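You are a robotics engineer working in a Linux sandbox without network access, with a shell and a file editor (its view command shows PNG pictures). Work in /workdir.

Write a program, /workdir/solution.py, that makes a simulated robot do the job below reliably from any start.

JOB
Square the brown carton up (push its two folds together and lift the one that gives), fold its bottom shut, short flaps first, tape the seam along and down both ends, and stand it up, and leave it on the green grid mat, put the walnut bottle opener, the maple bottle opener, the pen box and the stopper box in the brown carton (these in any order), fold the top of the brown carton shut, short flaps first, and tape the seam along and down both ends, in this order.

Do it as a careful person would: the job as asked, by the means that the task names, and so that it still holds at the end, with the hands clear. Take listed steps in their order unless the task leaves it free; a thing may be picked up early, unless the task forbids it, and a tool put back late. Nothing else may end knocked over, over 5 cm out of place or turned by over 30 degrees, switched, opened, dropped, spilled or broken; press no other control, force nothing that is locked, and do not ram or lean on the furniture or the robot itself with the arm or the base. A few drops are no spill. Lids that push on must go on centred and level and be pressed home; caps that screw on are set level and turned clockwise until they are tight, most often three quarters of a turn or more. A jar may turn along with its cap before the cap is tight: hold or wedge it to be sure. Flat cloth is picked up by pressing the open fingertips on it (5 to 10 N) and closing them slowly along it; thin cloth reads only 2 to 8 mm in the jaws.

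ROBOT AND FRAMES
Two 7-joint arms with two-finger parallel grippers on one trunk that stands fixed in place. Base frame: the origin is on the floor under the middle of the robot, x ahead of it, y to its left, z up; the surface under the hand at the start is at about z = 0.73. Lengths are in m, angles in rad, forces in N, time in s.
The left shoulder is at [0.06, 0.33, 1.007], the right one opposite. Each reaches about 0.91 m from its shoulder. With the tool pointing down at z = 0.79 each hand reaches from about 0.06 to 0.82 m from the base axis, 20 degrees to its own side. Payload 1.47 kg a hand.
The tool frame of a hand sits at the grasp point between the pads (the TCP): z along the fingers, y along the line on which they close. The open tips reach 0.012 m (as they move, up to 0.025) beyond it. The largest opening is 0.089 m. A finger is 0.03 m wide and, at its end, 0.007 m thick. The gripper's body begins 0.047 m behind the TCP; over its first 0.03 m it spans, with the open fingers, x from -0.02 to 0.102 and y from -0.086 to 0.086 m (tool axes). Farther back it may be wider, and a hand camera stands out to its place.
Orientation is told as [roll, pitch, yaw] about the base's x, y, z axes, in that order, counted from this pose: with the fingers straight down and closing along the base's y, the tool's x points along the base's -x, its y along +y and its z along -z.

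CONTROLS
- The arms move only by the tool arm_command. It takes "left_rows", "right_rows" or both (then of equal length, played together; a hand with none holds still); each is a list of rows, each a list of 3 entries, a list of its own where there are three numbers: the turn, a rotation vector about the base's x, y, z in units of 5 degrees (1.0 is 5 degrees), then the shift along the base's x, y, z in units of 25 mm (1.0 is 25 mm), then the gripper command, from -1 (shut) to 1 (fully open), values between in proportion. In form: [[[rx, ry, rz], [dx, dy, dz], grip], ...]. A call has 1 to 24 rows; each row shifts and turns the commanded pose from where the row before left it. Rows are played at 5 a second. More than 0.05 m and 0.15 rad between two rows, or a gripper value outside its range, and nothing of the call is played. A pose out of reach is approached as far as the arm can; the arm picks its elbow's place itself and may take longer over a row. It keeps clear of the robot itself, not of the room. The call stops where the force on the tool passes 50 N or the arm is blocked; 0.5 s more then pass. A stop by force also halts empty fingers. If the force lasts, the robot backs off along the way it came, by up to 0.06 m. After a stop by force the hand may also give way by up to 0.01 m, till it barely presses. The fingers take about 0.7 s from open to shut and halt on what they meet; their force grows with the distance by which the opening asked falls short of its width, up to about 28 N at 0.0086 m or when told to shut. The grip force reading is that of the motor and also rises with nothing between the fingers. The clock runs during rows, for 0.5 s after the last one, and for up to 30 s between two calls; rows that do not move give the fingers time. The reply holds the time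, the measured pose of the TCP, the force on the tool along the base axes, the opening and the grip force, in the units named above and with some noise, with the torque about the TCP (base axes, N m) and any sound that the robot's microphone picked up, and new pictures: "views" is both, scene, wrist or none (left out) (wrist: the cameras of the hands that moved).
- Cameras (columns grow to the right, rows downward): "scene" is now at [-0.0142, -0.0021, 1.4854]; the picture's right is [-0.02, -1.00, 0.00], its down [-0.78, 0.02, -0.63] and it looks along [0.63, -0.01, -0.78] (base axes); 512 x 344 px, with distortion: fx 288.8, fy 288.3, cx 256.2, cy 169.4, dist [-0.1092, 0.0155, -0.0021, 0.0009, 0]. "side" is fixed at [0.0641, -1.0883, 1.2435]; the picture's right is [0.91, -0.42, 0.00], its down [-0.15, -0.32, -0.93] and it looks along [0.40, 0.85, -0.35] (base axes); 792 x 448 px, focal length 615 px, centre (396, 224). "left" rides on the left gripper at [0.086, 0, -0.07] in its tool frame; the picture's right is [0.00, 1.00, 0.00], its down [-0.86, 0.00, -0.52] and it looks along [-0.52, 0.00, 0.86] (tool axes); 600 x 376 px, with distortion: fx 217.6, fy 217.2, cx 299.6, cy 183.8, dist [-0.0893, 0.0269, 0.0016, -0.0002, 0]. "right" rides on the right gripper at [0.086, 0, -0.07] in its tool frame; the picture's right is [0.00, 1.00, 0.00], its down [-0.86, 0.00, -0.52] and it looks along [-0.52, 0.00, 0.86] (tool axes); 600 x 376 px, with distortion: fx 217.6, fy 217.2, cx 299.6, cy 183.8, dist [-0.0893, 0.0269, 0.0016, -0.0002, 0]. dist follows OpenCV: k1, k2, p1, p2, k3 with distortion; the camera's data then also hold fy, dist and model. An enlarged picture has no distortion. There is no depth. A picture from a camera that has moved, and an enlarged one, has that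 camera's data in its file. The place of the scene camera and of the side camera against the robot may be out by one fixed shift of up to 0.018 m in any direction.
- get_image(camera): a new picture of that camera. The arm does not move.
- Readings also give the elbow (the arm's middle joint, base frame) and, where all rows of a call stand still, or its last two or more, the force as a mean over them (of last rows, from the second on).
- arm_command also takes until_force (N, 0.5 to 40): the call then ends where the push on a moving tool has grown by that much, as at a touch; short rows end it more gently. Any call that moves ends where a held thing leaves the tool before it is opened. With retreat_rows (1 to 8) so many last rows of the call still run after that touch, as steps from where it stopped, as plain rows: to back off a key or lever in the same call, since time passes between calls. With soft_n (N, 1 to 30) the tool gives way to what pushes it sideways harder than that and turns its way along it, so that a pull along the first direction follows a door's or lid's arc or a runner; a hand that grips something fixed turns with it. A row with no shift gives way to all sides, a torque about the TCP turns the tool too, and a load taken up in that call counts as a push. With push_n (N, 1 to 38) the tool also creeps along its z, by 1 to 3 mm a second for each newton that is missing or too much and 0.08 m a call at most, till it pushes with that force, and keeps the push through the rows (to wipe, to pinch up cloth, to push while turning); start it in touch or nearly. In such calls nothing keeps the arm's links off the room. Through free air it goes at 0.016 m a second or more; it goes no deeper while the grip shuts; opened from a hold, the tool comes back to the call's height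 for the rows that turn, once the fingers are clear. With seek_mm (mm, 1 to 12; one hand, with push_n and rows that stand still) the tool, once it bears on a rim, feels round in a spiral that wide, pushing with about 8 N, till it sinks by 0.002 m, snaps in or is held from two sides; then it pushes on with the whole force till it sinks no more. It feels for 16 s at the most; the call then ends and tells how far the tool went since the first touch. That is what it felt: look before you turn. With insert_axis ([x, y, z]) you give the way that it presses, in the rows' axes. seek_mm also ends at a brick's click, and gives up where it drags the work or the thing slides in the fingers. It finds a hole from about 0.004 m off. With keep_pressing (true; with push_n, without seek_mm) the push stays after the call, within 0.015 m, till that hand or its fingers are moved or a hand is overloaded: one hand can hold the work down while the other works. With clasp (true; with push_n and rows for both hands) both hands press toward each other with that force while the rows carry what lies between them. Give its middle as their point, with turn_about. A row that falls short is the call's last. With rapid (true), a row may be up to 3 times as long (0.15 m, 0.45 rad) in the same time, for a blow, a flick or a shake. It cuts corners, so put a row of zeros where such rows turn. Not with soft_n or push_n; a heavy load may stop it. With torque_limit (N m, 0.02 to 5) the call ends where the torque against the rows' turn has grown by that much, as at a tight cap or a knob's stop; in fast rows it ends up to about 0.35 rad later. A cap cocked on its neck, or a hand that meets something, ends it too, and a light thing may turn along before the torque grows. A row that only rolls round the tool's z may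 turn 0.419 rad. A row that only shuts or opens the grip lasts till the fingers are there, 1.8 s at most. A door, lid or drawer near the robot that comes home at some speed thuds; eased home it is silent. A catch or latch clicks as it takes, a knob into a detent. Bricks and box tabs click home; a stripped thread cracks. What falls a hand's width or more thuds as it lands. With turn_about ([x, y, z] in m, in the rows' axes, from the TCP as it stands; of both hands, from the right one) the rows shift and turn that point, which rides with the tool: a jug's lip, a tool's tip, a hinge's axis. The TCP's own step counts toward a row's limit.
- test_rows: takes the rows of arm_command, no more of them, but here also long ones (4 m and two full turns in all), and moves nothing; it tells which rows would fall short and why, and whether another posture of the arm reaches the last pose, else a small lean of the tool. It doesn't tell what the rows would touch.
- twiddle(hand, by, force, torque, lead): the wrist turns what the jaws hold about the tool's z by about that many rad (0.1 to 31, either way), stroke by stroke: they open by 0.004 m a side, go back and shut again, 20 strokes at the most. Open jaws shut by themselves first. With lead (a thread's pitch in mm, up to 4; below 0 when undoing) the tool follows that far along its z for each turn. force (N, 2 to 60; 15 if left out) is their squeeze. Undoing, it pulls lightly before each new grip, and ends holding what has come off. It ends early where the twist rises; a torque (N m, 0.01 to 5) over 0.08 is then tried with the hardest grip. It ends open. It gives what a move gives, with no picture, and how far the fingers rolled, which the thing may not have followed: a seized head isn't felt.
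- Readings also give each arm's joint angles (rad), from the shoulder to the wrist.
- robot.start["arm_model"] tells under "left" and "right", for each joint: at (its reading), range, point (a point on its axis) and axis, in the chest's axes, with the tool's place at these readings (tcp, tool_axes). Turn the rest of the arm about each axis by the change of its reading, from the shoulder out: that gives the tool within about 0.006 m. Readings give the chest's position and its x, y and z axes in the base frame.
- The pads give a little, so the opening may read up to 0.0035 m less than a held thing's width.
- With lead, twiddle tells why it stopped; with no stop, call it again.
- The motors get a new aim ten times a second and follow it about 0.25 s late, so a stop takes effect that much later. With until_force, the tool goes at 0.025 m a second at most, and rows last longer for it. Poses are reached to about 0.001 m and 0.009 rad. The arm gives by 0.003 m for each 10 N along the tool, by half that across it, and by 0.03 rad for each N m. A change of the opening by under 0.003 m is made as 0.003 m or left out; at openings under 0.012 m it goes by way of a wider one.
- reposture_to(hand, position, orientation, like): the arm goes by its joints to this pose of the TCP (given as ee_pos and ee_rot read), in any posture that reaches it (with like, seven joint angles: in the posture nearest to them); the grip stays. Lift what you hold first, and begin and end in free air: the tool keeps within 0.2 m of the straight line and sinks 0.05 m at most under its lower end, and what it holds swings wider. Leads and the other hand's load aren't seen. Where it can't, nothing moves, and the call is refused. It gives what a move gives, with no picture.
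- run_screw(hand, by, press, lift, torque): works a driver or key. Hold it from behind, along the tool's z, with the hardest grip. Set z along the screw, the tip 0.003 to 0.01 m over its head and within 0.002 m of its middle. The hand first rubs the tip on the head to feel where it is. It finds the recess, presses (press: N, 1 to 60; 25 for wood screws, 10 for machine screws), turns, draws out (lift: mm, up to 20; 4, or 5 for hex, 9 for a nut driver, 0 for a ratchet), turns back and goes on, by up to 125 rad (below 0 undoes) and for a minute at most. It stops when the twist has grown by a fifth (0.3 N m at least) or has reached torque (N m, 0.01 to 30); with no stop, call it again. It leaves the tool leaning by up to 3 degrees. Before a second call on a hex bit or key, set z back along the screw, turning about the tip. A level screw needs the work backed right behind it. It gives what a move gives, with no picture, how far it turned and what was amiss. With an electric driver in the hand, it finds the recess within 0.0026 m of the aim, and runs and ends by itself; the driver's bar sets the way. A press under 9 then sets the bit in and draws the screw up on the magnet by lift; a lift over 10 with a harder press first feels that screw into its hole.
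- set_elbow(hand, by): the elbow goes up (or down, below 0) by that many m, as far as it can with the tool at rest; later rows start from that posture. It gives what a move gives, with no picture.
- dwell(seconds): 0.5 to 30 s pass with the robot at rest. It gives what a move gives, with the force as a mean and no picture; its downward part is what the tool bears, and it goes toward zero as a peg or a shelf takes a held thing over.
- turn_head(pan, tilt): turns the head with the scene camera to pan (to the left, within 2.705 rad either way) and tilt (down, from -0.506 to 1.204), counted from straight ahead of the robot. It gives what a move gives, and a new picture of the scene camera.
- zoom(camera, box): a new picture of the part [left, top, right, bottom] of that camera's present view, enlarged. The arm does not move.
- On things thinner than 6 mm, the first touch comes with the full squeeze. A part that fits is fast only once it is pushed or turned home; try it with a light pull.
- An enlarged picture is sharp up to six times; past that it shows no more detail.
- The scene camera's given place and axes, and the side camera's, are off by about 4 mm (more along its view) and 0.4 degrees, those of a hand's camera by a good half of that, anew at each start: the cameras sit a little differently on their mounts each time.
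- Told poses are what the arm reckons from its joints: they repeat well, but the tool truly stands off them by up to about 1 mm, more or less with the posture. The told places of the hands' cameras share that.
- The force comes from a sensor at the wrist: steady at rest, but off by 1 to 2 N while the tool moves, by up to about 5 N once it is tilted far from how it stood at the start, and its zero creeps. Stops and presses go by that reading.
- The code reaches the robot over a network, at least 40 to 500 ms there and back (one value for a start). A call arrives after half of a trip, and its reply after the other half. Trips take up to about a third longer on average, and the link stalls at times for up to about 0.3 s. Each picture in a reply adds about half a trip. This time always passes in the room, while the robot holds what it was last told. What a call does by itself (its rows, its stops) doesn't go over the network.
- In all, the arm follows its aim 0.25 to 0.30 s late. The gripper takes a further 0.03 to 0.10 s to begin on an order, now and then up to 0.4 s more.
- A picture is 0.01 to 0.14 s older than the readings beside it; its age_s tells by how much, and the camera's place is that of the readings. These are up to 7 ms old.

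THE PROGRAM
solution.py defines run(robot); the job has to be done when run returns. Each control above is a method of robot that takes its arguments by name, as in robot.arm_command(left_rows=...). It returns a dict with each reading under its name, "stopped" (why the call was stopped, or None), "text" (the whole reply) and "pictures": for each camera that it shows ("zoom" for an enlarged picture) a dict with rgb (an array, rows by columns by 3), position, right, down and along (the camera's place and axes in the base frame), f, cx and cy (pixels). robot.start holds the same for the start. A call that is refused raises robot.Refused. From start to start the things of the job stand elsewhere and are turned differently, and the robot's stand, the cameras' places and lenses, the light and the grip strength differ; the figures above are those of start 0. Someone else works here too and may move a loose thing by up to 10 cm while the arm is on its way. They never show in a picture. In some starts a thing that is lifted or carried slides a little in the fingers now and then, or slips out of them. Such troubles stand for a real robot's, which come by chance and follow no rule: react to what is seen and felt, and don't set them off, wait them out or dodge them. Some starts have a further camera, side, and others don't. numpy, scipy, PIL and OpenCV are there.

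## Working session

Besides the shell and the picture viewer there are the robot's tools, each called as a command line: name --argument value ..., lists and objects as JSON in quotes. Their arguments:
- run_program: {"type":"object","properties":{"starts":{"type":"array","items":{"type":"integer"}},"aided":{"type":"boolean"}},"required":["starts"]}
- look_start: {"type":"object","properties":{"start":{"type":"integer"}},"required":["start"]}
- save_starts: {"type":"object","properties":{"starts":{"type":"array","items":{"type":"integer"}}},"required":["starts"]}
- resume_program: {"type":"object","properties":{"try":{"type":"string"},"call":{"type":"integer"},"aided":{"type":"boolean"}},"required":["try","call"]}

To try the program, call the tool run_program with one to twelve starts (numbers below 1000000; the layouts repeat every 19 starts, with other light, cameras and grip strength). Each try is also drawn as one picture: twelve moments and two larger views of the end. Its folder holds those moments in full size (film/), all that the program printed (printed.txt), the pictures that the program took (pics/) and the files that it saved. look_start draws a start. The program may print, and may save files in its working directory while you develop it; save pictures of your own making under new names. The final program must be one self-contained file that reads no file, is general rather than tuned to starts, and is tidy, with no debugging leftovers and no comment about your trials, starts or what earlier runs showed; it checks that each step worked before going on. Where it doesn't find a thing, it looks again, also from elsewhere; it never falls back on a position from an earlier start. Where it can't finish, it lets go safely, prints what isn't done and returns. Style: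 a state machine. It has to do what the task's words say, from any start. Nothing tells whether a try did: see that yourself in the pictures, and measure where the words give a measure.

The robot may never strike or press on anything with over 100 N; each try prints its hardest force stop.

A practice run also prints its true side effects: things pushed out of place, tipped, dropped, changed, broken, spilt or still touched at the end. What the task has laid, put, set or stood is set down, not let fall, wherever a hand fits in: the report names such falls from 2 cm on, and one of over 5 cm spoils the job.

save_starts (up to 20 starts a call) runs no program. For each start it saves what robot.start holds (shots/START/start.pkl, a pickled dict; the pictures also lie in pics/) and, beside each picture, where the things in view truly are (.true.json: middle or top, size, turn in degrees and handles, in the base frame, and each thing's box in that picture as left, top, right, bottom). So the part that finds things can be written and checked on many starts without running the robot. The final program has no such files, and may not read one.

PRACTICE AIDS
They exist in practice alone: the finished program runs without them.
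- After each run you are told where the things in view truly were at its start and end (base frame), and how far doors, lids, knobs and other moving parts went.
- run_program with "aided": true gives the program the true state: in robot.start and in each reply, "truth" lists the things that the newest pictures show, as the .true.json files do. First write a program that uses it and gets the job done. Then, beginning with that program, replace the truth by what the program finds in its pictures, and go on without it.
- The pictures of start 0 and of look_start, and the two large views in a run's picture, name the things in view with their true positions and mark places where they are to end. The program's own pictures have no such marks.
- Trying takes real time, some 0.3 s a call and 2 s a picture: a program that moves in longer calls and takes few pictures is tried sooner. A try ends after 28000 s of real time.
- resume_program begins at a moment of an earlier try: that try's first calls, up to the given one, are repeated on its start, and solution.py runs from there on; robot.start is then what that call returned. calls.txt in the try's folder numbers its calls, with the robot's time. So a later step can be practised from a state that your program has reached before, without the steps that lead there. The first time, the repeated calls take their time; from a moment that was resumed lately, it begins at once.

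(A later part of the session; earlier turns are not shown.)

```bash
cd /workdir && cat src/b_things.py
```

```text
# ---------------------------------------------------------------- the things

FLAT, FLAT_SHEAR = (0.246, 0.372), 2
OPEN, SHORTS_IN, HALF_SHUT, SHUT = (0, 0, 0, 0), (10, 50, 10, 50), (35, 52, 35, 52), (90, 90, 90, 90)
GUN = 'tape gun'
GUN_HOLD = tool(-EZ, -EX)
UPRIGHT, TIPPED = (0, 0), 40
HANDLE = 0.131, 0.021, -0.0875, -0.017
PLATE = [(-0.042, 0.035), (-0.042, -0.024), (0.07, -0.024), (0.15, 0.057)]

# A good's size; its berth in the carton; where along it and at what pitch it is held; the hand's roll in the berth.
Good = namedtuple('Good', 'size berth offset pitch roll')
GOODS = {
    'maple bottle opener': Good((0.128, 0.048, 0.022), (-0.016, -0.04), -0.011, 25, 10),
    'stopper box': Good((0.095, 0.044, 0.038), (0.035, 0.053), 0.014, 0, -18),
    'walnut bottle opener': Good((0.128, 0.048, 0.022), (-0.016, -0.04), -0.011, 25, 10),
    'pen box': Good((0.15, 0.04, 0.026), (-0.016, -0.025), 0.0, 25, 10),
}
BERTH_YAW = 7
FLOOR = np.dstack([*np.mgrid[-0.07:0.071:0.002, -0.104:0.105:0.002], np.full((71, 105), -0.02)])
OPENER_SIDE = [(-0.064, 0.009), (-0.055, 0.0165), (0.025, 0.024), (0.048, 0.024), (0.059, 0.019), (0.064, 0.01)]

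# A colour is a stroke of some radius in the plane of log(red / green) and log(green / blue); the table is at zero.
COLOURS = {
    'table': ((0.0, 0.0), (0.0, 0.0), 0.17),
    'mat': ((-0.42, 0.14), (-0.8, 0.2), 0.25),
    'carton': ((0.19, 0.29), (0.45, 0.9), 0.18),
    GUN: ((0.42, 0.85), (1.0, 0.14), 0.42),
    'handle': ((0.55, 0.12), (1.15, 0.15), 0.24),
    'maple bottle opener': ((0.03, 0.2), (0.1, 0.26), 0.11),
    'walnut bottle opener': ((0.2, 0.11), (0.3, 0.18), 0.12),
    'pen box': ((-0.22, -0.35), (-0.55, -0.65), 0.27),
    'stopper box': ((0.56, 0.07), (0.9, 0.1), 0.3),
}


# A shape is a list of convex bodies, each given by its corners. One with only four is a cover that hides the others.

def rectangle(long, wide, x=0.0, y=0.0):
    return [(x + i * long / 2, y + j * wide / 2) for i, j in ((1, 1), (-1, 1), (-1, -1), (1, -1))]


def prism(place, outline, low, high):
    flat = np.array(outline) @ place.axes.T[:2] + place.point * (1, 1, 0)
    return np.vstack([flat + low * EZ, flat + high * EZ])


def mat_shape(place):
    return [prism(place, rectangle(*MAT), TABLE, TABLE + 0.0005)]


def good_shape(name, place):
    long, wide, high = GOODS[name].size
    outline = [(x, side * y) for x, y in OPENER_SIDE for side in (1, -1)] if 'opener' in name else rectangle(long, wide)
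    return [prism(place, outline, TABLE, TABLE + high)]


def gun_shape(place):
    """The gun's roll and handle; upside down, it lies on the roll and its plate is on top."""
    mirror, middle = ((1, -1), TABLE + 0.024) if place.flipped else ((1, 1), TABLE + GUN_HEIGHT)
    roll = [(0.036 + 0.054 * cos(angle), 0.009 + 0.054 * sin(angle)) for angle in range(0, 360, 15)]
    plate = [prism(place, PLATE, TABLE, middle + 0.03)[4:]] if place.flipped else []
    return [prism(place, vec(*roll) * mirror, middle - 0.024, middle + 0.024),
            prism(place, vec(*rectangle(*HANDLE)) * mirror, middle - 0.013, middle + 0.013), *plate]


def carton_shape(middle, axes, shear, flaps):
    """The carton's walls and its eight flaps. The near, left, far and right upper ones are folded in by some angles."""
    inner = np.array(rectangle(-0.15, -0.22))[[0, 3, 2, 1]] @ [[sin(shear), -cos(shear), 0], EY]
    walls, bodies = [], []
    for first, last, high, angle in zip(inner, np.roll(inner, -1, axis=0), (0.048, 0.044) * 2, flaps):
        along = unit(last - first)
        inward = vec(along[1], -along[0], 0)
        board = np.array([first, last, last - BOARD * inward, first - BOARD * inward])
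        walls += [board + high * EZ, board - high * EZ]
        board = board + 0.003 * np.outer([1, -1, -1, 1], along)
        for hinge, way in ((high, cos(angle) * EZ + sin(angle) * inward), (-high, -EZ)):
            bodies.append(np.vstack([board, board + FLAP * way]) + hinge * EZ)
    return [middle + body @ axes.T for body in (np.vstack(walls), *bodies)]


def lying_shape(place):
    """The carton on one of its long walls; its place is under the middle of that wall."""
    middle = place.at(0, -0.075 * cos(place.shear), BOARD + 0.075 * sin(place.shear))
    return carton_shape(middle, np.column_stack([EZ, place.ey, -place.ex]), place.shear, OPEN)


def standing_shape(place, flaps):
    """The carton on its lower flaps, or on its bottom if it stands too low for that."""
    shape = carton_shape(place.point, place.axes, place.shear, flaps)
    return shape if place.point[2] > TABLE + 2 * HALF_HIGH else shape[:1] + shape[1::2]


def clearance(place, size, points):
    """The least level distance of some points from a rectangle."""
    over = np.abs(place.local(points)[:, :2]) - np.array(size) / 2
    return (np.linalg.norm(np.maximum(over, 0), axis=1) + np.minimum(over.max(axis=1), 0)).min()


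def apart(first, second):
    """How far two places of a thing are apart, a turn counted by the way that its ends go; the ends are alike."""
    return np.linalg.norm((first.point - second.point)[:2]) + 0.08 * abs(sin(first.yaw - second.yaw))


def gun_moved(first, second):
    way = max(np.linalg.norm(first.at(x, 0, 0) - second.at(x, 0, 0)) for x in (-0.08, 0.08))
    return way > 0.03 or first.flipped != second.flipped


def gun_grip(gun, pitch, roll):
    """A hand round the gun's handle, with its wrist leaning toward the nose and toward the gun's right."""
    axes = gun.axes @ turn(EX, roll) @ turn(EY, pitch) @ GUN_HOLD
    point = gun.at(*(FLIPPED_GRASP if gun.flipped else GUN_GRASP))
    return Aim(point - 0.02 * abs(sin(roll)) * axes[:, 2], axes, 0.05)


def footprint(shape):
    """Points close together all round the foot of a shape."""
    feet = [np.float32(body[:, :2]) for body in shape]
    hulls = [np.pad(cv2.convexHull(foot)[:, 0], ((0, 0), (0, 1))) for foot in feet]
    return np.vstack([np.linspace(first, last, 2 + int(np.linalg.norm(last - first) / 0.01))
                      for hull in hulls for first, last in zip(hull, np.roll(hull, 1, axis=0))])
```

```bash
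cd /workdir && cat src/a_base.py
```

```text
"""Squares, tapes, fills and closes a carton with two arms and a tape gun."""
import re
from collections import Counter, namedtuple
from contextlib import contextmanager, suppress
from itertools import product

import cv2
import numpy as np
from scipy import ndimage
from scipy.optimize import least_squares
from scipy.spatial.transform import Rotation

DEG = np.pi / 180
EX, EY, EZ = np.eye(3)
HANDS = ('left', 'right')
SIDE = {'left': 1, 'right': -1}
HAND_DOWN = np.diag([-1.0, 1.0, -1.0])
WIDEST = 0.089
FINGER_HALF = 0.015
WRIST, REACH = 0.247, 0.705
TABLE = 0.73

# The carton, between the middles of its boards.
HALF_LONG, HALF_WIDE, HALF_HIGH, FLAP, BOARD = 0.1118, 0.077, 0.048, 0.076, 0.0036
TOP, END = HALF_HIGH + BOARD / 2, HALF_LONG + BOARD / 2
ON_FLAPS = TABLE + FLAP + HALF_HIGH
WORK_YAW = 15
MAT = (0.3, 0.45)

# The tape gun in its own frame: x from the handle to the nose, z up as it lies.
GUN_HEIGHT = 0.029
GUN_GRASP = np.array([-0.0605, -0.017, 0.003])
FLIPPED_GRASP = np.array([-0.132, 0.017, 0.003])
GUN_ROLLER = np.array([0.141, -0.051, 0.0])
ROLLER_RADIUS = 0.012
TAIL = 0.043


class Trouble(Exception):
    """A step did not go as planned."""


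# ---------------------------------------------------------------- geometry

def vec(*numbers):
    return np.array(numbers, float)


def unit(v):
    return v / (np.linalg.norm(v, axis=-1, keepdims=True) + 1e-12)


def sin(degrees):
    return np.sin(degrees * DEG)


def cos(degrees):
    return np.cos(degrees * DEG)


def turn(axis, degrees):
    return Rotation.from_rotvec(np.asarray(axis, float) * degrees * DEG).as_matrix()


def turn_vector(rotation):
    return Rotation.from_matrix(rotation).as_rotvec()


def tool(along, camera):
    """The hand's axes, with its fingers along one direction and its camera toward another."""
    z = unit(along)
    x = unit(camera - z * (camera @ z))
    return np.column_stack([x, np.cross(z, x), z])


def leaning(camera, toward, degrees):
    """A hand that points down, with its wrist leaning toward a level direction."""
    return turn(unit(np.cross(EZ, toward)), degrees) @ tool(-EZ, camera)


def tip_reach(width):
    """How far the fingertips stand beyond the TCP at an opening."""
    return np.interp(width, [0, 0.03, 0.05, 0.07, WIDEST], [0.025, 0.025, 0.023, 0.019, 0.012])


class Place:
    """A level frame: where a thing is and how it is turned; also the carton's shear, and whether the gun is upside down."""

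    def __init__(self, x, y, z, yaw, shear=90.0, flipped=False):
        self.point, self.yaw, self.shear, self.flipped = vec(x, y, z), yaw, shear, flipped
        self.axes = turn(EZ, yaw)
        self.ex, self.ey, _ = self.axes.T

    def at(self, x, y, z):
        return self.point + self.axes @ vec(x, y, z)

    def local(self, points):
        return (points - self.point) @ self.axes


# ---------------------------------------------------------------- motion

# Joint angles about which the arms work.
POSTURE = {
    'park': {'left': [-0.3, 0.0, 0.0, 2.1, 0.0, 1.0, -0.6], 'right': [0.3, 0.0, 0.0, 2.1, 0.0, 1.0, 0.6]},
    'lookout': {'left': [0.5, 0.0, -0.2, 1.9, 0.0, 1.2, -2.6], 'right': [-0.3, 0.1, 0.0, 1.8, 0.0, 1.3, 2.7]},
    'fold': {'left': [0.5, 0.6, 0.1, 1.6, 0.0, 0.9, 2.2], 'right': [0.0, 0.5, -0.2, 1.8, 0.1, 1.1, 1.4]},
    'upend': [-0.2, 0.5, 1.2, 2.4, 0.3, -0.8, -1.8],
    'pinch': {'left': [0.3, 0.6, 0.3, 1.3, 0.0, 0.9, 0.8], 'right': [0.0, 0.4, 0.0, 1.5, 0.0, 1.1, 0.0]},
    'gun': [-0.3, 0.3, 0.0, 1.8, 0.0, 0.9, 2.5],
    'tipped': [-0.7, 0.5, 0.1, 1.8, 0.5, 1.2, 2.2],
    'tape': [-0.3, 0.38, -0.2, 2.32, 0.05, -0.7, 1.3],
    'aside': [0.1, 0.12, -0.2, 1.23, 0.2, 1.76, -1.4],
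    'fill': [-0.3, 0.2, 0.0, 1.8, 0.0, 1.1, 0.0],
    'clasp': {'left': [0.6, 0.3, -0.3, 2.3, 1.9, 1.1, -2.5], 'right': [-0.6, 0.9, 0.4, 1.4, 0.6, 1.5, -2.2]},
}
PARK = {'left': vec(0.36, 0.52, 1.12), 'right': vec(0.36, -0.56, 1.12)}
ASIDE = vec(0.55, 0.33, 1.2)
LOOKOUT = {'left': vec(0.45, 0.05, 1.06), 'right': vec(0.48, -0.52, 1.06)}


class Chain:
    """The kinematics of one arm, used to pick postures that keep clear of the joints' limits."""

    def __init__(self, model, chest, chest_axes):
        self.zero = np.array(model['at'])
        self.low, self.high = np.array(model['range']).T
        self.points = chest + np.array(model['point']) @ chest_axes
        self.axes = np.array(model['axis']) @ chest_axes
        self.tcp = chest + np.array(model['tcp']) @ chest_axes
        self.tool = (np.array(model['tool_axes']) @ chest_axes).T

    def forward(self, joints):
        turns = Rotation.from_rotvec(self.axes * (joints - self.zero)[:, None]).as_matrix()
        rotation, shift, points, axes = np.eye(3), np.zeros(3), [], []
        for point, axis, turned in zip(self.points, self.axes, turns):
            points.append(rotation @ point + shift)
            axes.append(rotation @ axis)
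            shift, rotation = shift + rotation @ (point - turned @ point), rotation @ turned
        tcp = rotation @ self.tcp + shift
        jacobian = np.vstack([np.cross(axes, tcp - points).T, 0.3 * np.array(axes).T])
        return tcp, rotation @ self.tool, jacobian, points

    def room(self, joints):
        return np.minimum(joints - self.low, self.high - joints).min()

    def solve(self, point, axes, seed, ease=True):
        """The joint angles near the seed that reach a pose, eased off their limits; None if there are none."""
        joints = np.clip(seed, self.low, self.high)
        for count in range(0 if ease else 15, 60):
            tcp, rotation, jacobian, _ = self.forward(joints)
            error = np.r_[point - tcp, 0.3 * turn_vector(axes @ rotation.T)]
            if count >= 15 and np.linalg.norm(error) < 3e-4:
                return joints
            away = 2 * (np.clip(joints, self.low + 0.2, self.high - 0.2) - joints) * (count < 15)
            if ease and count >= 15:
                jacobian = jacobian * (np.abs(joints - np.clip(joints, self.low + 0.03, self.high - 0.03)) == 0)
            inverse = jacobian.T @ np.linalg.inv(jacobian @ jacobian.T + 1e-4 * np.eye(6))
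            step = inverse @ (error - jacobian @ away) + away
            joints = np.clip(joints + step * min(1, 0.3 / (np.abs(step).max() + 1e-9)), self.low, self.high)
        return None


class Aim:
    """A waypoint of a hand; what is left out stays as it is."""

    def __init__(self, point=None, axes=None, width=None, rows=1):
        self.point, self.axes, self.width, self.rows = point, axes, width, rows


class Arms:
    """Keeps the commanded poses of the hands and turns waypoints into rows."""

    def __init__(self, robot):
        self.robot = robot
        self.reading = robot.start
        chest = np.array(robot.start['chest position']), np.array(robot.start['chest axes'])
        self.chain = {hand: Chain(robot.start['arm_model'][hand], *chest) for hand in HANDS}
        self.point, self.axes, self.loads = {}, {}, {}
        self.sounds = ''
        self.opening = {hand: self.width(hand) for hand in HANDS}
        for hand in HANDS:
            self.sync(hand)

    def pose(self, hand):
        turned = Rotation.from_euler('xyz', self.reading[hand + '_ee_rot']).as_matrix()
        return np.array(self.reading[hand + '_ee_pos']), turned @ HAND_DOWN

    def force(self, hand):
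        return np.array(self.reading[hand + '_ft_force'])

    def width(self, hand):
        return self.reading[hand + '_gripper_width']

    def joints(self, hand):
        return np.array(self.reading[hand + '_joint angles'])

    def spare_reach(self, hand, aim):
        """How much farther from the shoulder the wrist could be in a pose."""
        return REACH - np.linalg.norm(aim.point - WRIST * aim.axes[:, 2] - self.chain[hand].points[1])

    def reachable(self, hand, aim):
        """A pose, drawn back toward the robot where the arm is too short for it."""
        return Aim(aim.point - 1.2 * max(0.0, 0.02 - self.spare_reach(hand, aim)) * EX, aim.axes, aim.width)

    def balls(self, camera):
        """Balls (x, y, z, radius) that cover those parts of the arms that a camera may see."""
        balls = []
        for hand in HANDS:
            point, axes = self.pose(hand)
            half, tip = self.width(hand) / 2, tip_reach(self.width(hand))
            parts = [(x, side * (half + y), z, radius) for side in (1, -1) for x in (-0.009, 0.009) for y, z, radius in
                     ((0.003, tip - 0.005, 0.01), (0.004, tip - 0.017, 0.011), (0.008, tip - 0.032, 0.015),
                      (0.018, -0.035, 0.02), (0.02, -0.055, 0.025))]
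            if camera != hand:
                parts += [(0, 0, z, 0.06) for z in (-0.095, -0.13, -0.17, -0.21)] + [(0.085, 0, -0.09, 0.04)]
                joints = self.chain[hand].forward(self.joints(hand))[3]
                balls += [(*centre, 0.075) for first, last in zip(joints, joints[1:]) for centre in np.linspace(first, last, 7)]
            balls += [(*(point + axes @ part[:3]), part[3]) for part in parts]
        return np.array(balls)

    def heard(self, sound):
        """Whether a sound was picked up since this was last asked."""
        sounds, self.sounds = self.sounds, ''
        return sound in sounds

    def sync(self, hand):
        self.point[hand], self.axes[hand] = self.pose(hand)

    def _rows(self, paths, step, swing):
        """Cuts the paths into rows; each row comes with the state that it ends in."""
        state = {hand: (self.point[hand], self.axes[hand], self.opening[hand]) for hand in paths}
        rows = {hand: [] for hand in paths}
        for index in range(max(map(len, paths.values()))):
            legs, count = {}, 1
            for hand, path in paths.items():
                aim = path[index] if index < len(path) else Aim()
                point, axes, width = state[hand]
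                shift = np.zeros(3) if aim.point is None else aim.point - point
                twist = np.zeros(3) if aim.axes is None else turn_vector(aim.axes @ axes.T)
                legs[hand] = shift, twist, width if aim.width is None else aim.width
                length = max(np.linalg.norm(shift) / step, np.linalg.norm(twist) / swing)
                count = max(count, aim.rows, int(np.ceil(length - 1e-6)))
            for hand, (shift, twist, width) in legs.items():
                grip = float(np.clip(2 * width / WIDEST - 1, -1, 1))
                row = [(twist / count / (5 * DEG)).tolist(), (shift / count / 0.025).tolist(), grip]
                for _ in range(count):
                    point, axes, _ = state[hand]
                    state[hand] = point + shift / count, turn(twist, 1 / count / DEG) @ axes, width
                    rows[hand].append((row, state[hand]))
        return rows

    def move(self, step=0.04, swing=0.12, rest=0, touch=None, **paths):
        """Runs each named hand through its waypoints. Tells whether a touch ended the move."""
        paths = {hand: list(path) for hand, path in paths.items()}
        if rest:
            longest = max(map(len, paths.values()))
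            for path in paths.values():
                path += [Aim()] * (longest - len(path)) + [Aim(rows=rest)]
        rows = self._rows(paths, step, swing)
        options = {} if touch is None else {'until_force': touch}
        for first in range(0, max(map(len, rows.values())), 24):
            part = {hand: rows[hand][first:first + 24] for hand in rows}
            self.reading = self.robot.arm_command(**{hand + '_rows': [row for row, _ in part[hand]] for hand in part}, **options)
            self.sounds += ' '.join(re.findall('^heard.*', self.reading['text'], re.MULTILINE))
            for hand in part:
                self.point[hand], self.axes[hand], self.opening[hand] = part[hand][-1][1]
            why = self.reading['stopped']
            if why:
                for hand in HANDS:
                    self.sync(hand)
            self.check_loads()
            if why:
                if 'left the tool' in why:
                    reached = first + int(re.search(r'\d+', why).group()) - 1
                    return self.move(step, swing, 0, touch,
                                     **{hand: [Aim(*state) for _, state in rows[hand][reached:]] for hand in rows})
                if touch is None:
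                    raise Trouble(why)
                return True
            for hand in part:
                self._check_arrival(hand)
        return False

    def check_loads(self):
        for hand, (name, width) in list(self.loads.items()):
            if self.width(hand) < width / 2:
                del self.loads[hand]
                raise Trouble(f'the {name} slipped out of the {hand} hand')

    def _check_arrival(self, hand):
        slack = 0.005 + 0.0008 * np.linalg.norm(self.force(hand))
        miss = np.linalg.norm(self.pose(hand)[0] - self.point[hand])
        if miss > slack:
            self.sync(hand)
            if miss > 0.03:
                raise Trouble(f'the {hand} hand fell short by {miss:.3f} m')

    def go(self, hand, *path, **options):
        return self.move(**{hand: path}, **options)

    def shift(self, hand, by, **options):
        return self.go(hand, Aim(self.point[hand] + by), **options)

    def grasp(self, hand, name, least, most):
        """Shuts the fingers on a thing of a known width, which from then on is watched for slipping out."""
        self.go(hand, Aim(width=0, rows=5))
        if not least < self.width(hand) < most:
            raise Trouble(f'the {hand} hand did not get hold of the {name}')
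        self.loads[hand] = name, self.width(hand)

    def release(self, hand, width):
        self.loads.pop(hand, None)
        self.go(hand, Aim(width=width, rows=4))

    def approach(self, newtons=6, **paths):
        """A slow move on which nothing ought to be met."""
        if self.move(step=0.005, swing=0.05, touch=newtons, **paths):
            raise Trouble('a hand met something on its way')

    def wind(self, hand, aim, **options):
        """Goes straight to a pose in free air, rolling the wrist the way round that keeps it off its limit."""
        point, axes, chain = self.point[hand], self.axes[hand], self.chain[hand]
        normal = np.cross(axes[:, 2], aim.axes[:, 2])
        tilt = np.arctan2(np.linalg.norm(normal), axes[:, 2] @ aim.axes[:, 2]) / DEG
        normal = unit(normal)
        roll = turn_vector((turn(normal, tilt) @ axes).T @ aim.axes)[2] / DEG

        def path(degrees):
            return [Aim(point + (aim.point - point) * k, turn(normal, tilt * k) @ axes @ turn(EZ, degrees * k), aim.width)
                    for k in np.linspace(0, 1, int(abs(degrees) / 25) + 2)[1:]]

        def room(waypoints):
            joints = self.joints(hand)
            for waypoint in waypoints:
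                joints = chain.solve(waypoint.point, waypoint.axes, joints, ease=False)
                if joints is None:
                    return -1.0
            return chain.high[6] - abs(joints[6])

        short, long = path(roll), path(roll - np.copysign(360, roll))
        self.go(hand, *(short if room(short) >= min(0.3, room(long)) else long), **options)

    def swing_to(self, hand, point, axes, like, splits=3):
        """Goes by the joints to a pose in free air, in a posture like the given one; in parts, if it would swing wide."""
        chain, start = self.chain[hand], self.joints(hand)
        solved = chain.solve(point, axes, np.array(like))
        goal = np.array(like) if solved is None else solved
        way = np.array([chain.forward(joints)[0] for joints in np.linspace(start, goal, 9)])
        sag = way[[0, -1], 2].min() - way[:, 2].min()
        bow = np.linalg.norm(way - np.linspace(way[0], way[-1], 9), axis=1).max()
        if not splits or solved is None or (sag < 0.025 and bow < 0.2):
            angles = Rotation.from_matrix(axes @ HAND_DOWN).as_euler('xyz')
            try:
                self.reading = self.robot.reposture_to(
                    hand=hand, position=point.tolist(), orientation=angles.tolist(), like=goal.tolist())
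            except self.robot.Refused:
                if not splits:
                    raise
            else:
                self.sync(hand)
                self.check_loads()
                if self.reading['stopped']:
                    raise Trouble(f"a change of posture was stopped: {self.reading['stopped']}")
                return
        between = (start + goal) / 2
        between += np.linalg.pinv(chain.forward(between)[2][:3]) @ ((sag + 0.03) * EZ)
        self.swing_to(hand, *chain.forward(between)[:2], between, splits - 1)
        self.swing_to(hand, point, axes, goal, splits - 1)

    def park(self, *hands):
        for hand in hands:
            self.swing_to(hand, PARK[hand], tool(-EZ, EX), POSTURE['park'][hand])

    def press(self, hand, way, newtons, free, stiffness, most):
        """Creeps along a direction till the push over the free reading is as asked. Returns the way gone."""
        gone = 0.0
        for _ in range(14):
            lack = newtons + (self.force(hand) - free) @ way
            if -0.4 * newtons < lack < 0.2 * newtons:
                return gone
            step = np.clip(lack / stiffness, -0.004, 0.004)
            gone += step
            if gone > most:
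                break
            self.shift(hand, step * way, rest=2)
        raise Trouble(f'the {hand} hand found nothing to press on')
```

```bash
cd /workdir && cat src/c_eyes.py
```

```text
# ---------------------------------------------------------------- seeing

Sighting = namedtuple('Sighting', 'place form score')


class View:
    """A picture with its camera. A fault is the camera's shift and turn off its told pose, in its own axes."""

    def __init__(self, camera, picture, balls, white=None):
        self.camera, self.picture = camera, picture
        self.told = np.array(picture['position']), np.array([picture[key] for key in ('right', 'down', 'along')]).T
        self.lens = np.array([[picture['f'], 0, picture['cx']], [0, picture.get('fy', picture['f']), picture['cy']], [0, 0, 1]])
        self.dist = np.zeros(5) if picture.get('dist') is None else np.array(picture['dist'], float)
        self.correct(np.zeros(6))
        light = np.log(cv2.GaussianBlur(picture['rgb'].astype(np.float32), (0, 0), 0.7) + 6)
        self.tint = light[..., :2] - light[..., 1:]
        self.free = self._free_of(balls)
        self.white = self._table_tint(light[..., 1]) if white is None else white
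        self.maps = {}

    def correct(self, fault):
        eye, axes = self.told
        self.eye, self.axes = eye + axes @ fault[:3], axes @ Rotation.from_rotvec(fault[3:]).as_matrix()

    def _free_of(self, balls):
        """One where no part of the arms is in the picture."""
        height, width = self.tint.shape[:2]
        grid = np.stack(np.meshgrid(np.arange(2.0, width, 4), np.arange(2.0, height, 4)), -1)
        flat = cv2.undistortPoints(grid.reshape(-1, 1, 2), self.lens, self.dist).reshape(grid.shape)
        rays = unit(np.dstack([flat, np.ones(grid.shape[:2])])) @ self.axes.T
        centres = balls[:, :3] - self.eye
        near = np.sqrt(np.maximum((centres ** 2).sum(1) - balls[:, 3] ** 2, 0))
        free = ~((rays @ centres.T > near) & (near > 0)).any(axis=2)
        return cv2.resize(free.astype(np.float32), (width, height), interpolation=cv2.INTER_NEAREST)

    def _table_tint(self, light):
        points = vec(*product(np.arange(0.4, 0.75, 0.008), np.arange(-0.6, 0.35, 0.008), [TABLE]))
        red, blue, light, free = (self.read(image, points) for image in (*cv2.split(self.tint), light, self.free))
        plain = (free > 0.99) & (np.abs(red) < 0.17) & (np.abs(blue) < 0.22)
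        if plain.sum() < 50:
            raise Trouble('the table is not in sight')
        plain &= light >= np.percentile(light[plain], 30)
        return vec(np.median(red[plain]), np.median(blue[plain]))

    def pixels(self, points):
        x, y, z = np.moveaxis((points - self.eye) @ self.axes, -1, 0)
        x, y = np.clip([x, y] / np.maximum(z, 1e-3), -3, 3)
        k1, k2, p1, p2, k3 = self.dist
        r2 = x * x + y * y
        gain = 1 + r2 * (k1 + r2 * (k2 + r2 * k3))
        bent = [x * gain + 2 * p1 * x * y + p2 * (r2 + 2 * x * x), y * gain + p1 * (r2 + 2 * y * y) + 2 * p2 * x * y]
        return np.stack(bent, -1) * self.lens.diagonal()[:2] + self.lens[:2, 2]

    def read(self, image, points):
        columns, rows = np.moveaxis(self.pixels(points) - 0.5, -1, 0)
        return ndimage.map_coordinates(image, [rows, columns], order=1)

    def likeness(self, colour):
        """A map that is 1 where the picture has the colour, -1 where it has not, and 0 where it does not tell."""
        if colour not in self.maps:
            first, last, radius = map(np.array, COLOURS[colour])
            stroke, off = last - first, self.tint - self.white - first
            off = off - np.clip(off @ stroke / (stroke @ stroke + 1e-9), 0, 1)[..., None] * stroke
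            like = np.clip(2.5 * (1 - np.linalg.norm(off, axis=2) / radius), -1, 1) * self.free
            self.maps[colour] = (like - self.likeness('table')) / 2 if colour == 'mat' else like
        return self.maps[colour]

    def rim(self, shape, spacing):
        """Points of a shape's outline as seen from here, as weights of its corners, with their outward normals."""
        corners = np.vstack(shape)
        pick, rays = np.eye(len(corners)), corners - self.eye
        weights, normals, cones = [], [], []
        for body in np.split(np.arange(len(corners)), np.cumsum([len(body) for body in shape])[:-1]):
            flat = rays[body] @ tool(rays[body].mean(0), vec(0.6, 0.8, 0))
            hull = body[cv2.convexHull(np.float32(flat[:, :2] / flat[:, 2:]), returnPoints=False).ravel()]
            cones.append(unit(np.cross(rays[np.roll(hull, -1)], rays[hull])))
            for first, last, normal in zip(hull, np.roll(hull, -1), cones[-1]):
                count = int(np.linalg.norm(corners[last] - corners[first]) / spacing + 0.7) * (len(body) > 4)
                for share in (np.arange(count) + 0.5) / max(count, 1):
                    weights.append((1 - share) * pick[first] + share * pick[last])
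                    normals.append(normal)
        weights, normals = np.array(weights), np.array(normals)
        beyond = weights @ rays + 0.0007 * normals
        bare = np.all([(beyond @ cone.T).max(axis=1) > 0 for cone in cones], axis=0)
        return weights[bare], normals[bare]

    def edges(self, shape, colour, reach):
        """The planes through the camera in which a colour ends near a shape's outline, and how many were looked for."""
        weights, normals = self.rim(shape, 0.005)
        points = weights @ np.vstack(shape)
        offsets = np.arange(-reach - 0.003, reach + 0.00301, 0.0005)
        across = points[:, None] + offsets[:, None] * normals[:, None]
        sums = np.cumsum(self.read(self.likeness(colour), across), axis=1)
        steps = (2 * sums[:, 6:-6] - sums[:, :-12] - sums[:, 12:]) / 6
        offsets = offsets[6:-6] + 0.00025
        best = np.argmax(steps - 0.3 * np.abs(offsets) / reach, axis=1)
        in_sight = self.read(self.free, across).min(axis=1) > 0.5
        found = in_sight & (steps[np.arange(len(best)), best] > (1.25 if colour == 'mat' else 0.9))
        rays = unit(self._halfway(points + offsets[best, None] * normals, normals) - self.eye)
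        planes = unit(normals - rays * (normals * rays).sum(1, keepdims=True)) @ self.axes
        return weights[found], planes[found], in_sight.sum()

    def _halfway(self, points, normals):
        """Moves points that are near an edge to where the colours of its two sides are mixed evenly."""
        half = 3 * np.linalg.norm(points - self.eye, axis=1, keepdims=True) / self.lens[0, 0] * normals
        across = points[:, None] + np.linspace(-1, 1, 13)[:, None] * half[:, None]
        rgb = np.dstack([self.read(plane, across) for plane in cv2.split(self.picture['rgb'].astype(np.float32))])
        rgb -= rgb[:, -2:].mean(1, keepdims=True)
        inner = rgb[:, :2].mean(1, keepdims=True)
        share = np.clip((rgb * inner).sum(2) / ((inner ** 2).sum(2) + 1), 0, 1).mean(1, keepdims=True)
        return points + (2 * share - 1) * 13 / 12 * half

    def misses(self, shape, edges):
        weights, planes, _ = edges
        return ((weights @ np.vstack(shape) - self.eye) @ self.axes * planes).sum(1)

    def search(self, model, colour, guesses, span):
        """The best of some guesses at a model's numbers, each tried all over a span of x and y, the first two."""
        like, best = self.likeness(colour), (-np.inf, None)
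        shifts = vec(*product(np.arange(-span[0], span[0], 0.005), np.arange(-span[1], span[1], 0.005), [0]))
        if len(guesses) > 1:
            probes = model(guesses[0])[0].mean(0) + np.pad(rectangle(0.03, 0.03) + [(0, 0)], ((0, 0), (0, 1)))
            shifts = shifts[self.read(like, probes + shifts[:, None]).max(axis=1) > -0.3]
        for guess in guesses if len(shifts) else ():
            shape = model(guess)
            weights, normals = self.rim(shape, np.ptp(np.vstack(shape), axis=0).max() / 12)
            points = weights @ np.vstack(shape) + shifts[:, None]
            scores = (self.read(like, points - 0.005 * normals) - self.read(like, points + 0.006 * normals)).mean(1)
            if scores.max() > best[0]:
                best = scores.max(), guess + np.pad(shifts[scores.argmax(), :2], (0, len(guess) - 2))
        return best[1]

    def fit(self, model, colour, start, spread):
        """Refines a model's numbers. Also tells what share of its outline in sight agrees, and what share is in sight."""
        numbers = start
        for reach in (0.012, 0.008, 0.004):
            edges = self.edges(model(numbers), colour, reach)
            numbers = settle(lambda trial: self.misses(model(trial), edges) / (reach / 4), numbers, start, spread)
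        agreed = (np.abs(self.misses(model(numbers), edges)) < 0.002).sum()
        return numbers, agreed / max(edges[2], 1), edges[2] / len(self.rim(model(numbers), 0.005)[0])


def settle(misses, numbers, start, spread):
    """The numbers that make the misses least, outliers aside, and stay within about a spread of the start."""
    def terms(scaled):
        miss = misses(start + scaled * spread)
        return np.r_[np.sign(miss) * np.sqrt(np.log1p(miss ** 2)), scaled]

    return start + least_squares(terms, (numbers - start) / spread, method='lm', max_nfev=30 * len(start)).x * spread


def newcomer(before, after):
    """Where, in the carton's frame, the largest patch of its floor lies that has changed its look; None if none has."""
    change = after - before
    change -= np.median(change, axis=(0, 1))
    changed = np.hypot(change.mean(axis=2) / 0.35, np.linalg.norm(np.diff(change), axis=2) / 0.15) > 1
    patches, count = ndimage.label(ndimage.binary_opening(changed, iterations=3))
    cells = max((FLOOR[patches == patch + 1] for patch in range(count)), key=len, default=())
    print('   patch', len(cells))  # DEV
    if len(cells) < 200:
        return None
    (xx, xy), (_, yy) = np.cov(cells[:, :2].T)
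    return Place(*cells.mean(axis=0), np.arctan2(-2 * xy, yy - xx) / 2 / DEG)


class Eyes:
    """Finds the things by laying their shapes over the pictures."""

    def __init__(self, robot, arms):
        self.robot, self.arms = robot, arms
        self.faults = {camera: np.zeros(6) for camera in ('scene', *HANDS)}
        self.white = {}
        self.scene = None

    def view(self, camera, picture):
        view = View(camera, picture, self.arms.balls(camera), self.white.get(camera))
        self.white[camera] = view.white
        view.correct(self.faults[camera])
        return view

    def glance(self, hand):
        return self.view(hand, self.robot.get_image(camera=hand)['pictures'][hand])

    def face_table(self):
        self.scene = self.view('scene', self.robot.turn_head(pan=-0.12, tilt=0.88)['pictures']['scene'])

    def zoom(self, corners, margin):
        """An enlarged picture of the scene round some corners."""
        around = np.vstack([corners + vec(x, y, 0) for x, y in rectangle(2 * margin, 2 * margin)])
        pixels = np.clip(self.scene.pixels(around), 0, self.scene.free.shape[::-1])
        box = [*np.floor(pixels.min(0)), *np.ceil(pixels.max(0))]
        return self.view('scene', self.robot.zoom(camera='scene', box=[int(side) for side in box])['pictures']['zoom'])

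    def calibrate(self, views):
        """Finds the mat, and the faults of the cameras with which all views agree on its outline."""
        def model(numbers):
            return mat_shape(Place(*numbers[:2], TABLE, numbers[2]))

        def posed(numbers):
            self.faults = dict(zip(self.faults, numbers[3:].reshape(3, 6)))
            for view in views:
                view.correct(self.faults[view.camera])
            return model(numbers)

        def misses(numbers):
            shape = posed(numbers)
            return np.concatenate([view.misses(shape, marks) for view, marks in zip(views, edges)])

        def guess(view, near, span):
            return view.search(model, 'mat', [near], (span, span))

        rough = guess(self.scene, vec(0.56, -0.16, 0), 0.2)
        views = views + [self.zoom(model(rough)[0], 0.03)]
        own = [view.fit(model, 'mat', guess(view, rough, 0.04), vec(0.01, 0.01, 1))[0] for view in views]
        edges = [view.edges(model(numbers), 'mat', 0.006) for view, numbers in zip(views, own)]
        numbers = start = np.r_[np.median(own[:-1], axis=0), np.zeros(18)]
        spread = np.r_[0.02, 0.02, 2, [0.012] * 3, [0.004] * 3, ([0.002] * 3 + [0.003] * 3) * 2]
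        for scale in (0.01, 0.002, 0.001):
            numbers = settle(lambda trial: misses(trial) / scale, numbers, start, spread)
            edges = [view.edges(posed(numbers), 'mat', 0.004) for view in views]
        if (np.abs(misses(numbers)) < 0.002).sum() < 150:
            raise Trouble('the mat was not found')
        self.scene.correct(self.faults['scene'])
        return Place(*numbers[:2], TABLE, numbers[2])

    def locate(self, view, shape_at, colour, guesses, span, spread):
        """The place of a shape in a view, or None. Its numbers are x, y, yaw and whatever else the shape takes."""
        def model(numbers):
            return shape_at(Place(numbers[0], numbers[1], TABLE, numbers[2]), *numbers[3:])

        numbers = view.search(model, colour, guesses, span)
        if numbers is None:
            return None
        numbers, agreed, in_sight = view.fit(model, colour, numbers, vec(0.02, 0.02, *spread))
        return Sighting(Place(*numbers[:2], TABLE, numbers[2]), numbers[3:], agreed * min(1, in_sight / 0.5))

    def views(self, shape, margin, camera):
        """Views of a shape, one after the other: beginning with a hand's, or ending with one if 'any' hand is free."""
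        if camera in HANDS:
            yield self.glance(camera)
            self.arms.shift(camera, 0.04 * (EZ - EX))
            yield self.glance(camera)
        corners = np.vstack(shape)
        yield from (self.zoom(corners, wider) for wider in (margin, margin + 0.1))
        if camera == 'any':
            hand = 'left' if corners[:, 1].mean() > -0.3 else 'right'
            self.arms.swing_to(hand, LOOKOUT[hand], HAND_DOWN, POSTURE['lookout'][hand])
            view = self.glance(hand)
            self.arms.park(hand)
            yield view

    def seek(self, name, views, guess, span, turns, shape_at, colour, forms=((),), spread=()):
        """Looks in one view after the other till a thing is found, in the one of its forms that fits best."""
        for view in views:
            sightings = [self.locate(view, shape_at, colour, [vec(*guess.point[:2], guess.yaw + by, *form) for by in turns],
                                     span, (8, *spread)) for form in forms]
            best = max(filter(None, sightings), key=lambda sighting: sighting.score, default=None)
            if best and best.score > 0.55:
                return best
        raise Trouble(f'the {name} was not found')

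    def good(self, name, guess, span=(0.12, 0.12), camera='scene'):
        turns = range(0, 360, 9) if 'opener' in name else range(-90, 90, 6)
        views = self.views(good_shape(name, guess), max(span) - 0.03, camera)
        return self.seek(name, views, guess, span, turns, lambda place: good_shape(name, place), name).place

    def gun(self, guess, span=(0.12, 0.12), camera='scene'):
        def lying(place, flipped):
            return Place(*place.point[:2], TABLE + GUN_HEIGHT, place.yaw, flipped=flipped > 0.5)

        views = self.views(gun_shape(guess), max(span) - 0.06, camera)
        place, form, _ = self.seek(GUN, views, guess, span, range(-180, 180, 6), lambda *numbers: gun_shape(lying(*numbers)),
                                   GUN, [[0], [1]], [0.001])
        return lying(place, *form)

    def gun_in_hand(self):
        """Where the handle shows the right hand to be on the gun: x, y and z, then its pitch and yaw."""
        point, axes = self.arms.pose('right')
        handle = prism(Place(0, 0, 0, 0), rectangle(*HANDLE), -0.0105, 0.0115)

        def model(numbers):
            hold = turn(EZ, numbers[4]) @ turn(EY, numbers[3]) @ GUN_HOLD
            return [point + (handle - numbers[:3]) @ hold @ axes.T]

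        for _ in range(2):
            view = self.glance('right')
            fits = [view.fit(model, 'handle', vec(*GUN_GRASP, pitch, 0), vec(0.004, 0.003, 0.004, 8, 3)) for pitch in (0, -8)]
            numbers, agreed, _ = max(fits, key=lambda fit: fit[1])
            if agreed > 0.6:
                return numbers
        raise Trouble('the tape gun is not in the fingers as it should be')

    def tape_shares(self, box, hand):
        """How much of the nearer half of the seam, and of the top of the end wall under a hand, has tape on it."""
        view, side = self.glance(hand), SIDE[hand]
        seam = [box.at(0, side * along, TOP) for along in np.linspace(0, 0.1, 21)]
        wall = [box.at(0, side * END, TOP - down) for down in np.linspace(0.01, 0.03, 11)]
        warmth = cv2.GaussianBlur(view.tint.sum(2), (0, 0), 1)
        shares = []
        for line in (seam, wall):
            across = view.read(warmth, np.array(line)[:, None] + np.outer([-0.045, -0.008, 0.008, 0.045], box.ex))
            shares.append(np.mean(across[:, 1:3].min(axis=1) - across[:, ::3].mean(axis=1) > 0.15))
        return shares

    def contents(self, box):
        """The logarithm of the colours all over the carton's floor, as the left hand's camera shows them."""
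        view = self.glance('left')
        light = np.log(cv2.GaussianBlur(view.picture['rgb'].astype(np.float32), (0, 0), 1.2) + 6)
        return np.dstack([view.read(plane, box.point + FLOOR @ box.axes.T) for plane in cv2.split(light)])

    def lying_carton(self, guess, camera='scene'):
        """The carton on a long wall. The more it is thought to be open, the freer is its shear."""
        def shape_at(place, shear):
            return lying_shape(Place(*place.point, place.yaw, shear))

        views = self.views(lying_shape(guess), 0.08, camera)
        place, form, _ = self.seek('lying carton', views, guess, (0.16, 0.16), range(-45, 46, 3), shape_at, 'carton',
                                   [[guess.shear]], [np.clip(guess.shear - FLAT_SHEAR, 0.01, 15)])
        return Place(*place.point, place.yaw, max(form[0], FLAT_SHEAR))

    def any_carton(self, guess):
        """The unfolded carton, whether it lies or stands on its flaps."""
        def shape_at(place, shear, stands):
            if stands > 0.5:
                return standing_shape(Place(*place.point[:2], ON_FLAPS, place.yaw, shear), OPEN)
            return lying_shape(Place(*place.point, place.yaw, max(shear, 1)))

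        forms = [(FLAT_SHEAR, 0), (15, 0), (30, 0), (60, 0), (90, 0), (60, 1), (90, 1)]
        place, (shear, stands), _ = self.seek('carton', self.views(mat_shape(guess), 0.08, 'any'), guess, (0.2, 0.25),
                                              range(-48, 49, 6), shape_at, 'carton', forms, [15, 0.001])
        return Place(*place.point[:2], ON_FLAPS if stands > 0.5 else TABLE, place.yaw, max(shear, FLAT_SHEAR))

    def standing_carton(self, guess, *flaps, camera='scene'):
        """The standing carton, and the angles of its upper flaps, which are about like one of the given sets."""
        def shape_at(place, shear, *angles):
            return standing_shape(Place(*place.point[:2], guess.point[2], place.yaw, shear), angles)

        views = self.views(standing_shape(guess, flaps[0]), 0.03, camera)
        place, form, _ = self.seek('standing carton', views, guess, (0.12, 0.12), range(-24, 25, 4), shape_at, 'carton',
                                   [(guess.shear, *angles) for angles in flaps], [3 + abs(90 - guess.shear) / 3, 8, 8, 8, 8])
        return Place(*place.point[:2], guess.point[2], place.yaw, form[0]), form[1:]
```

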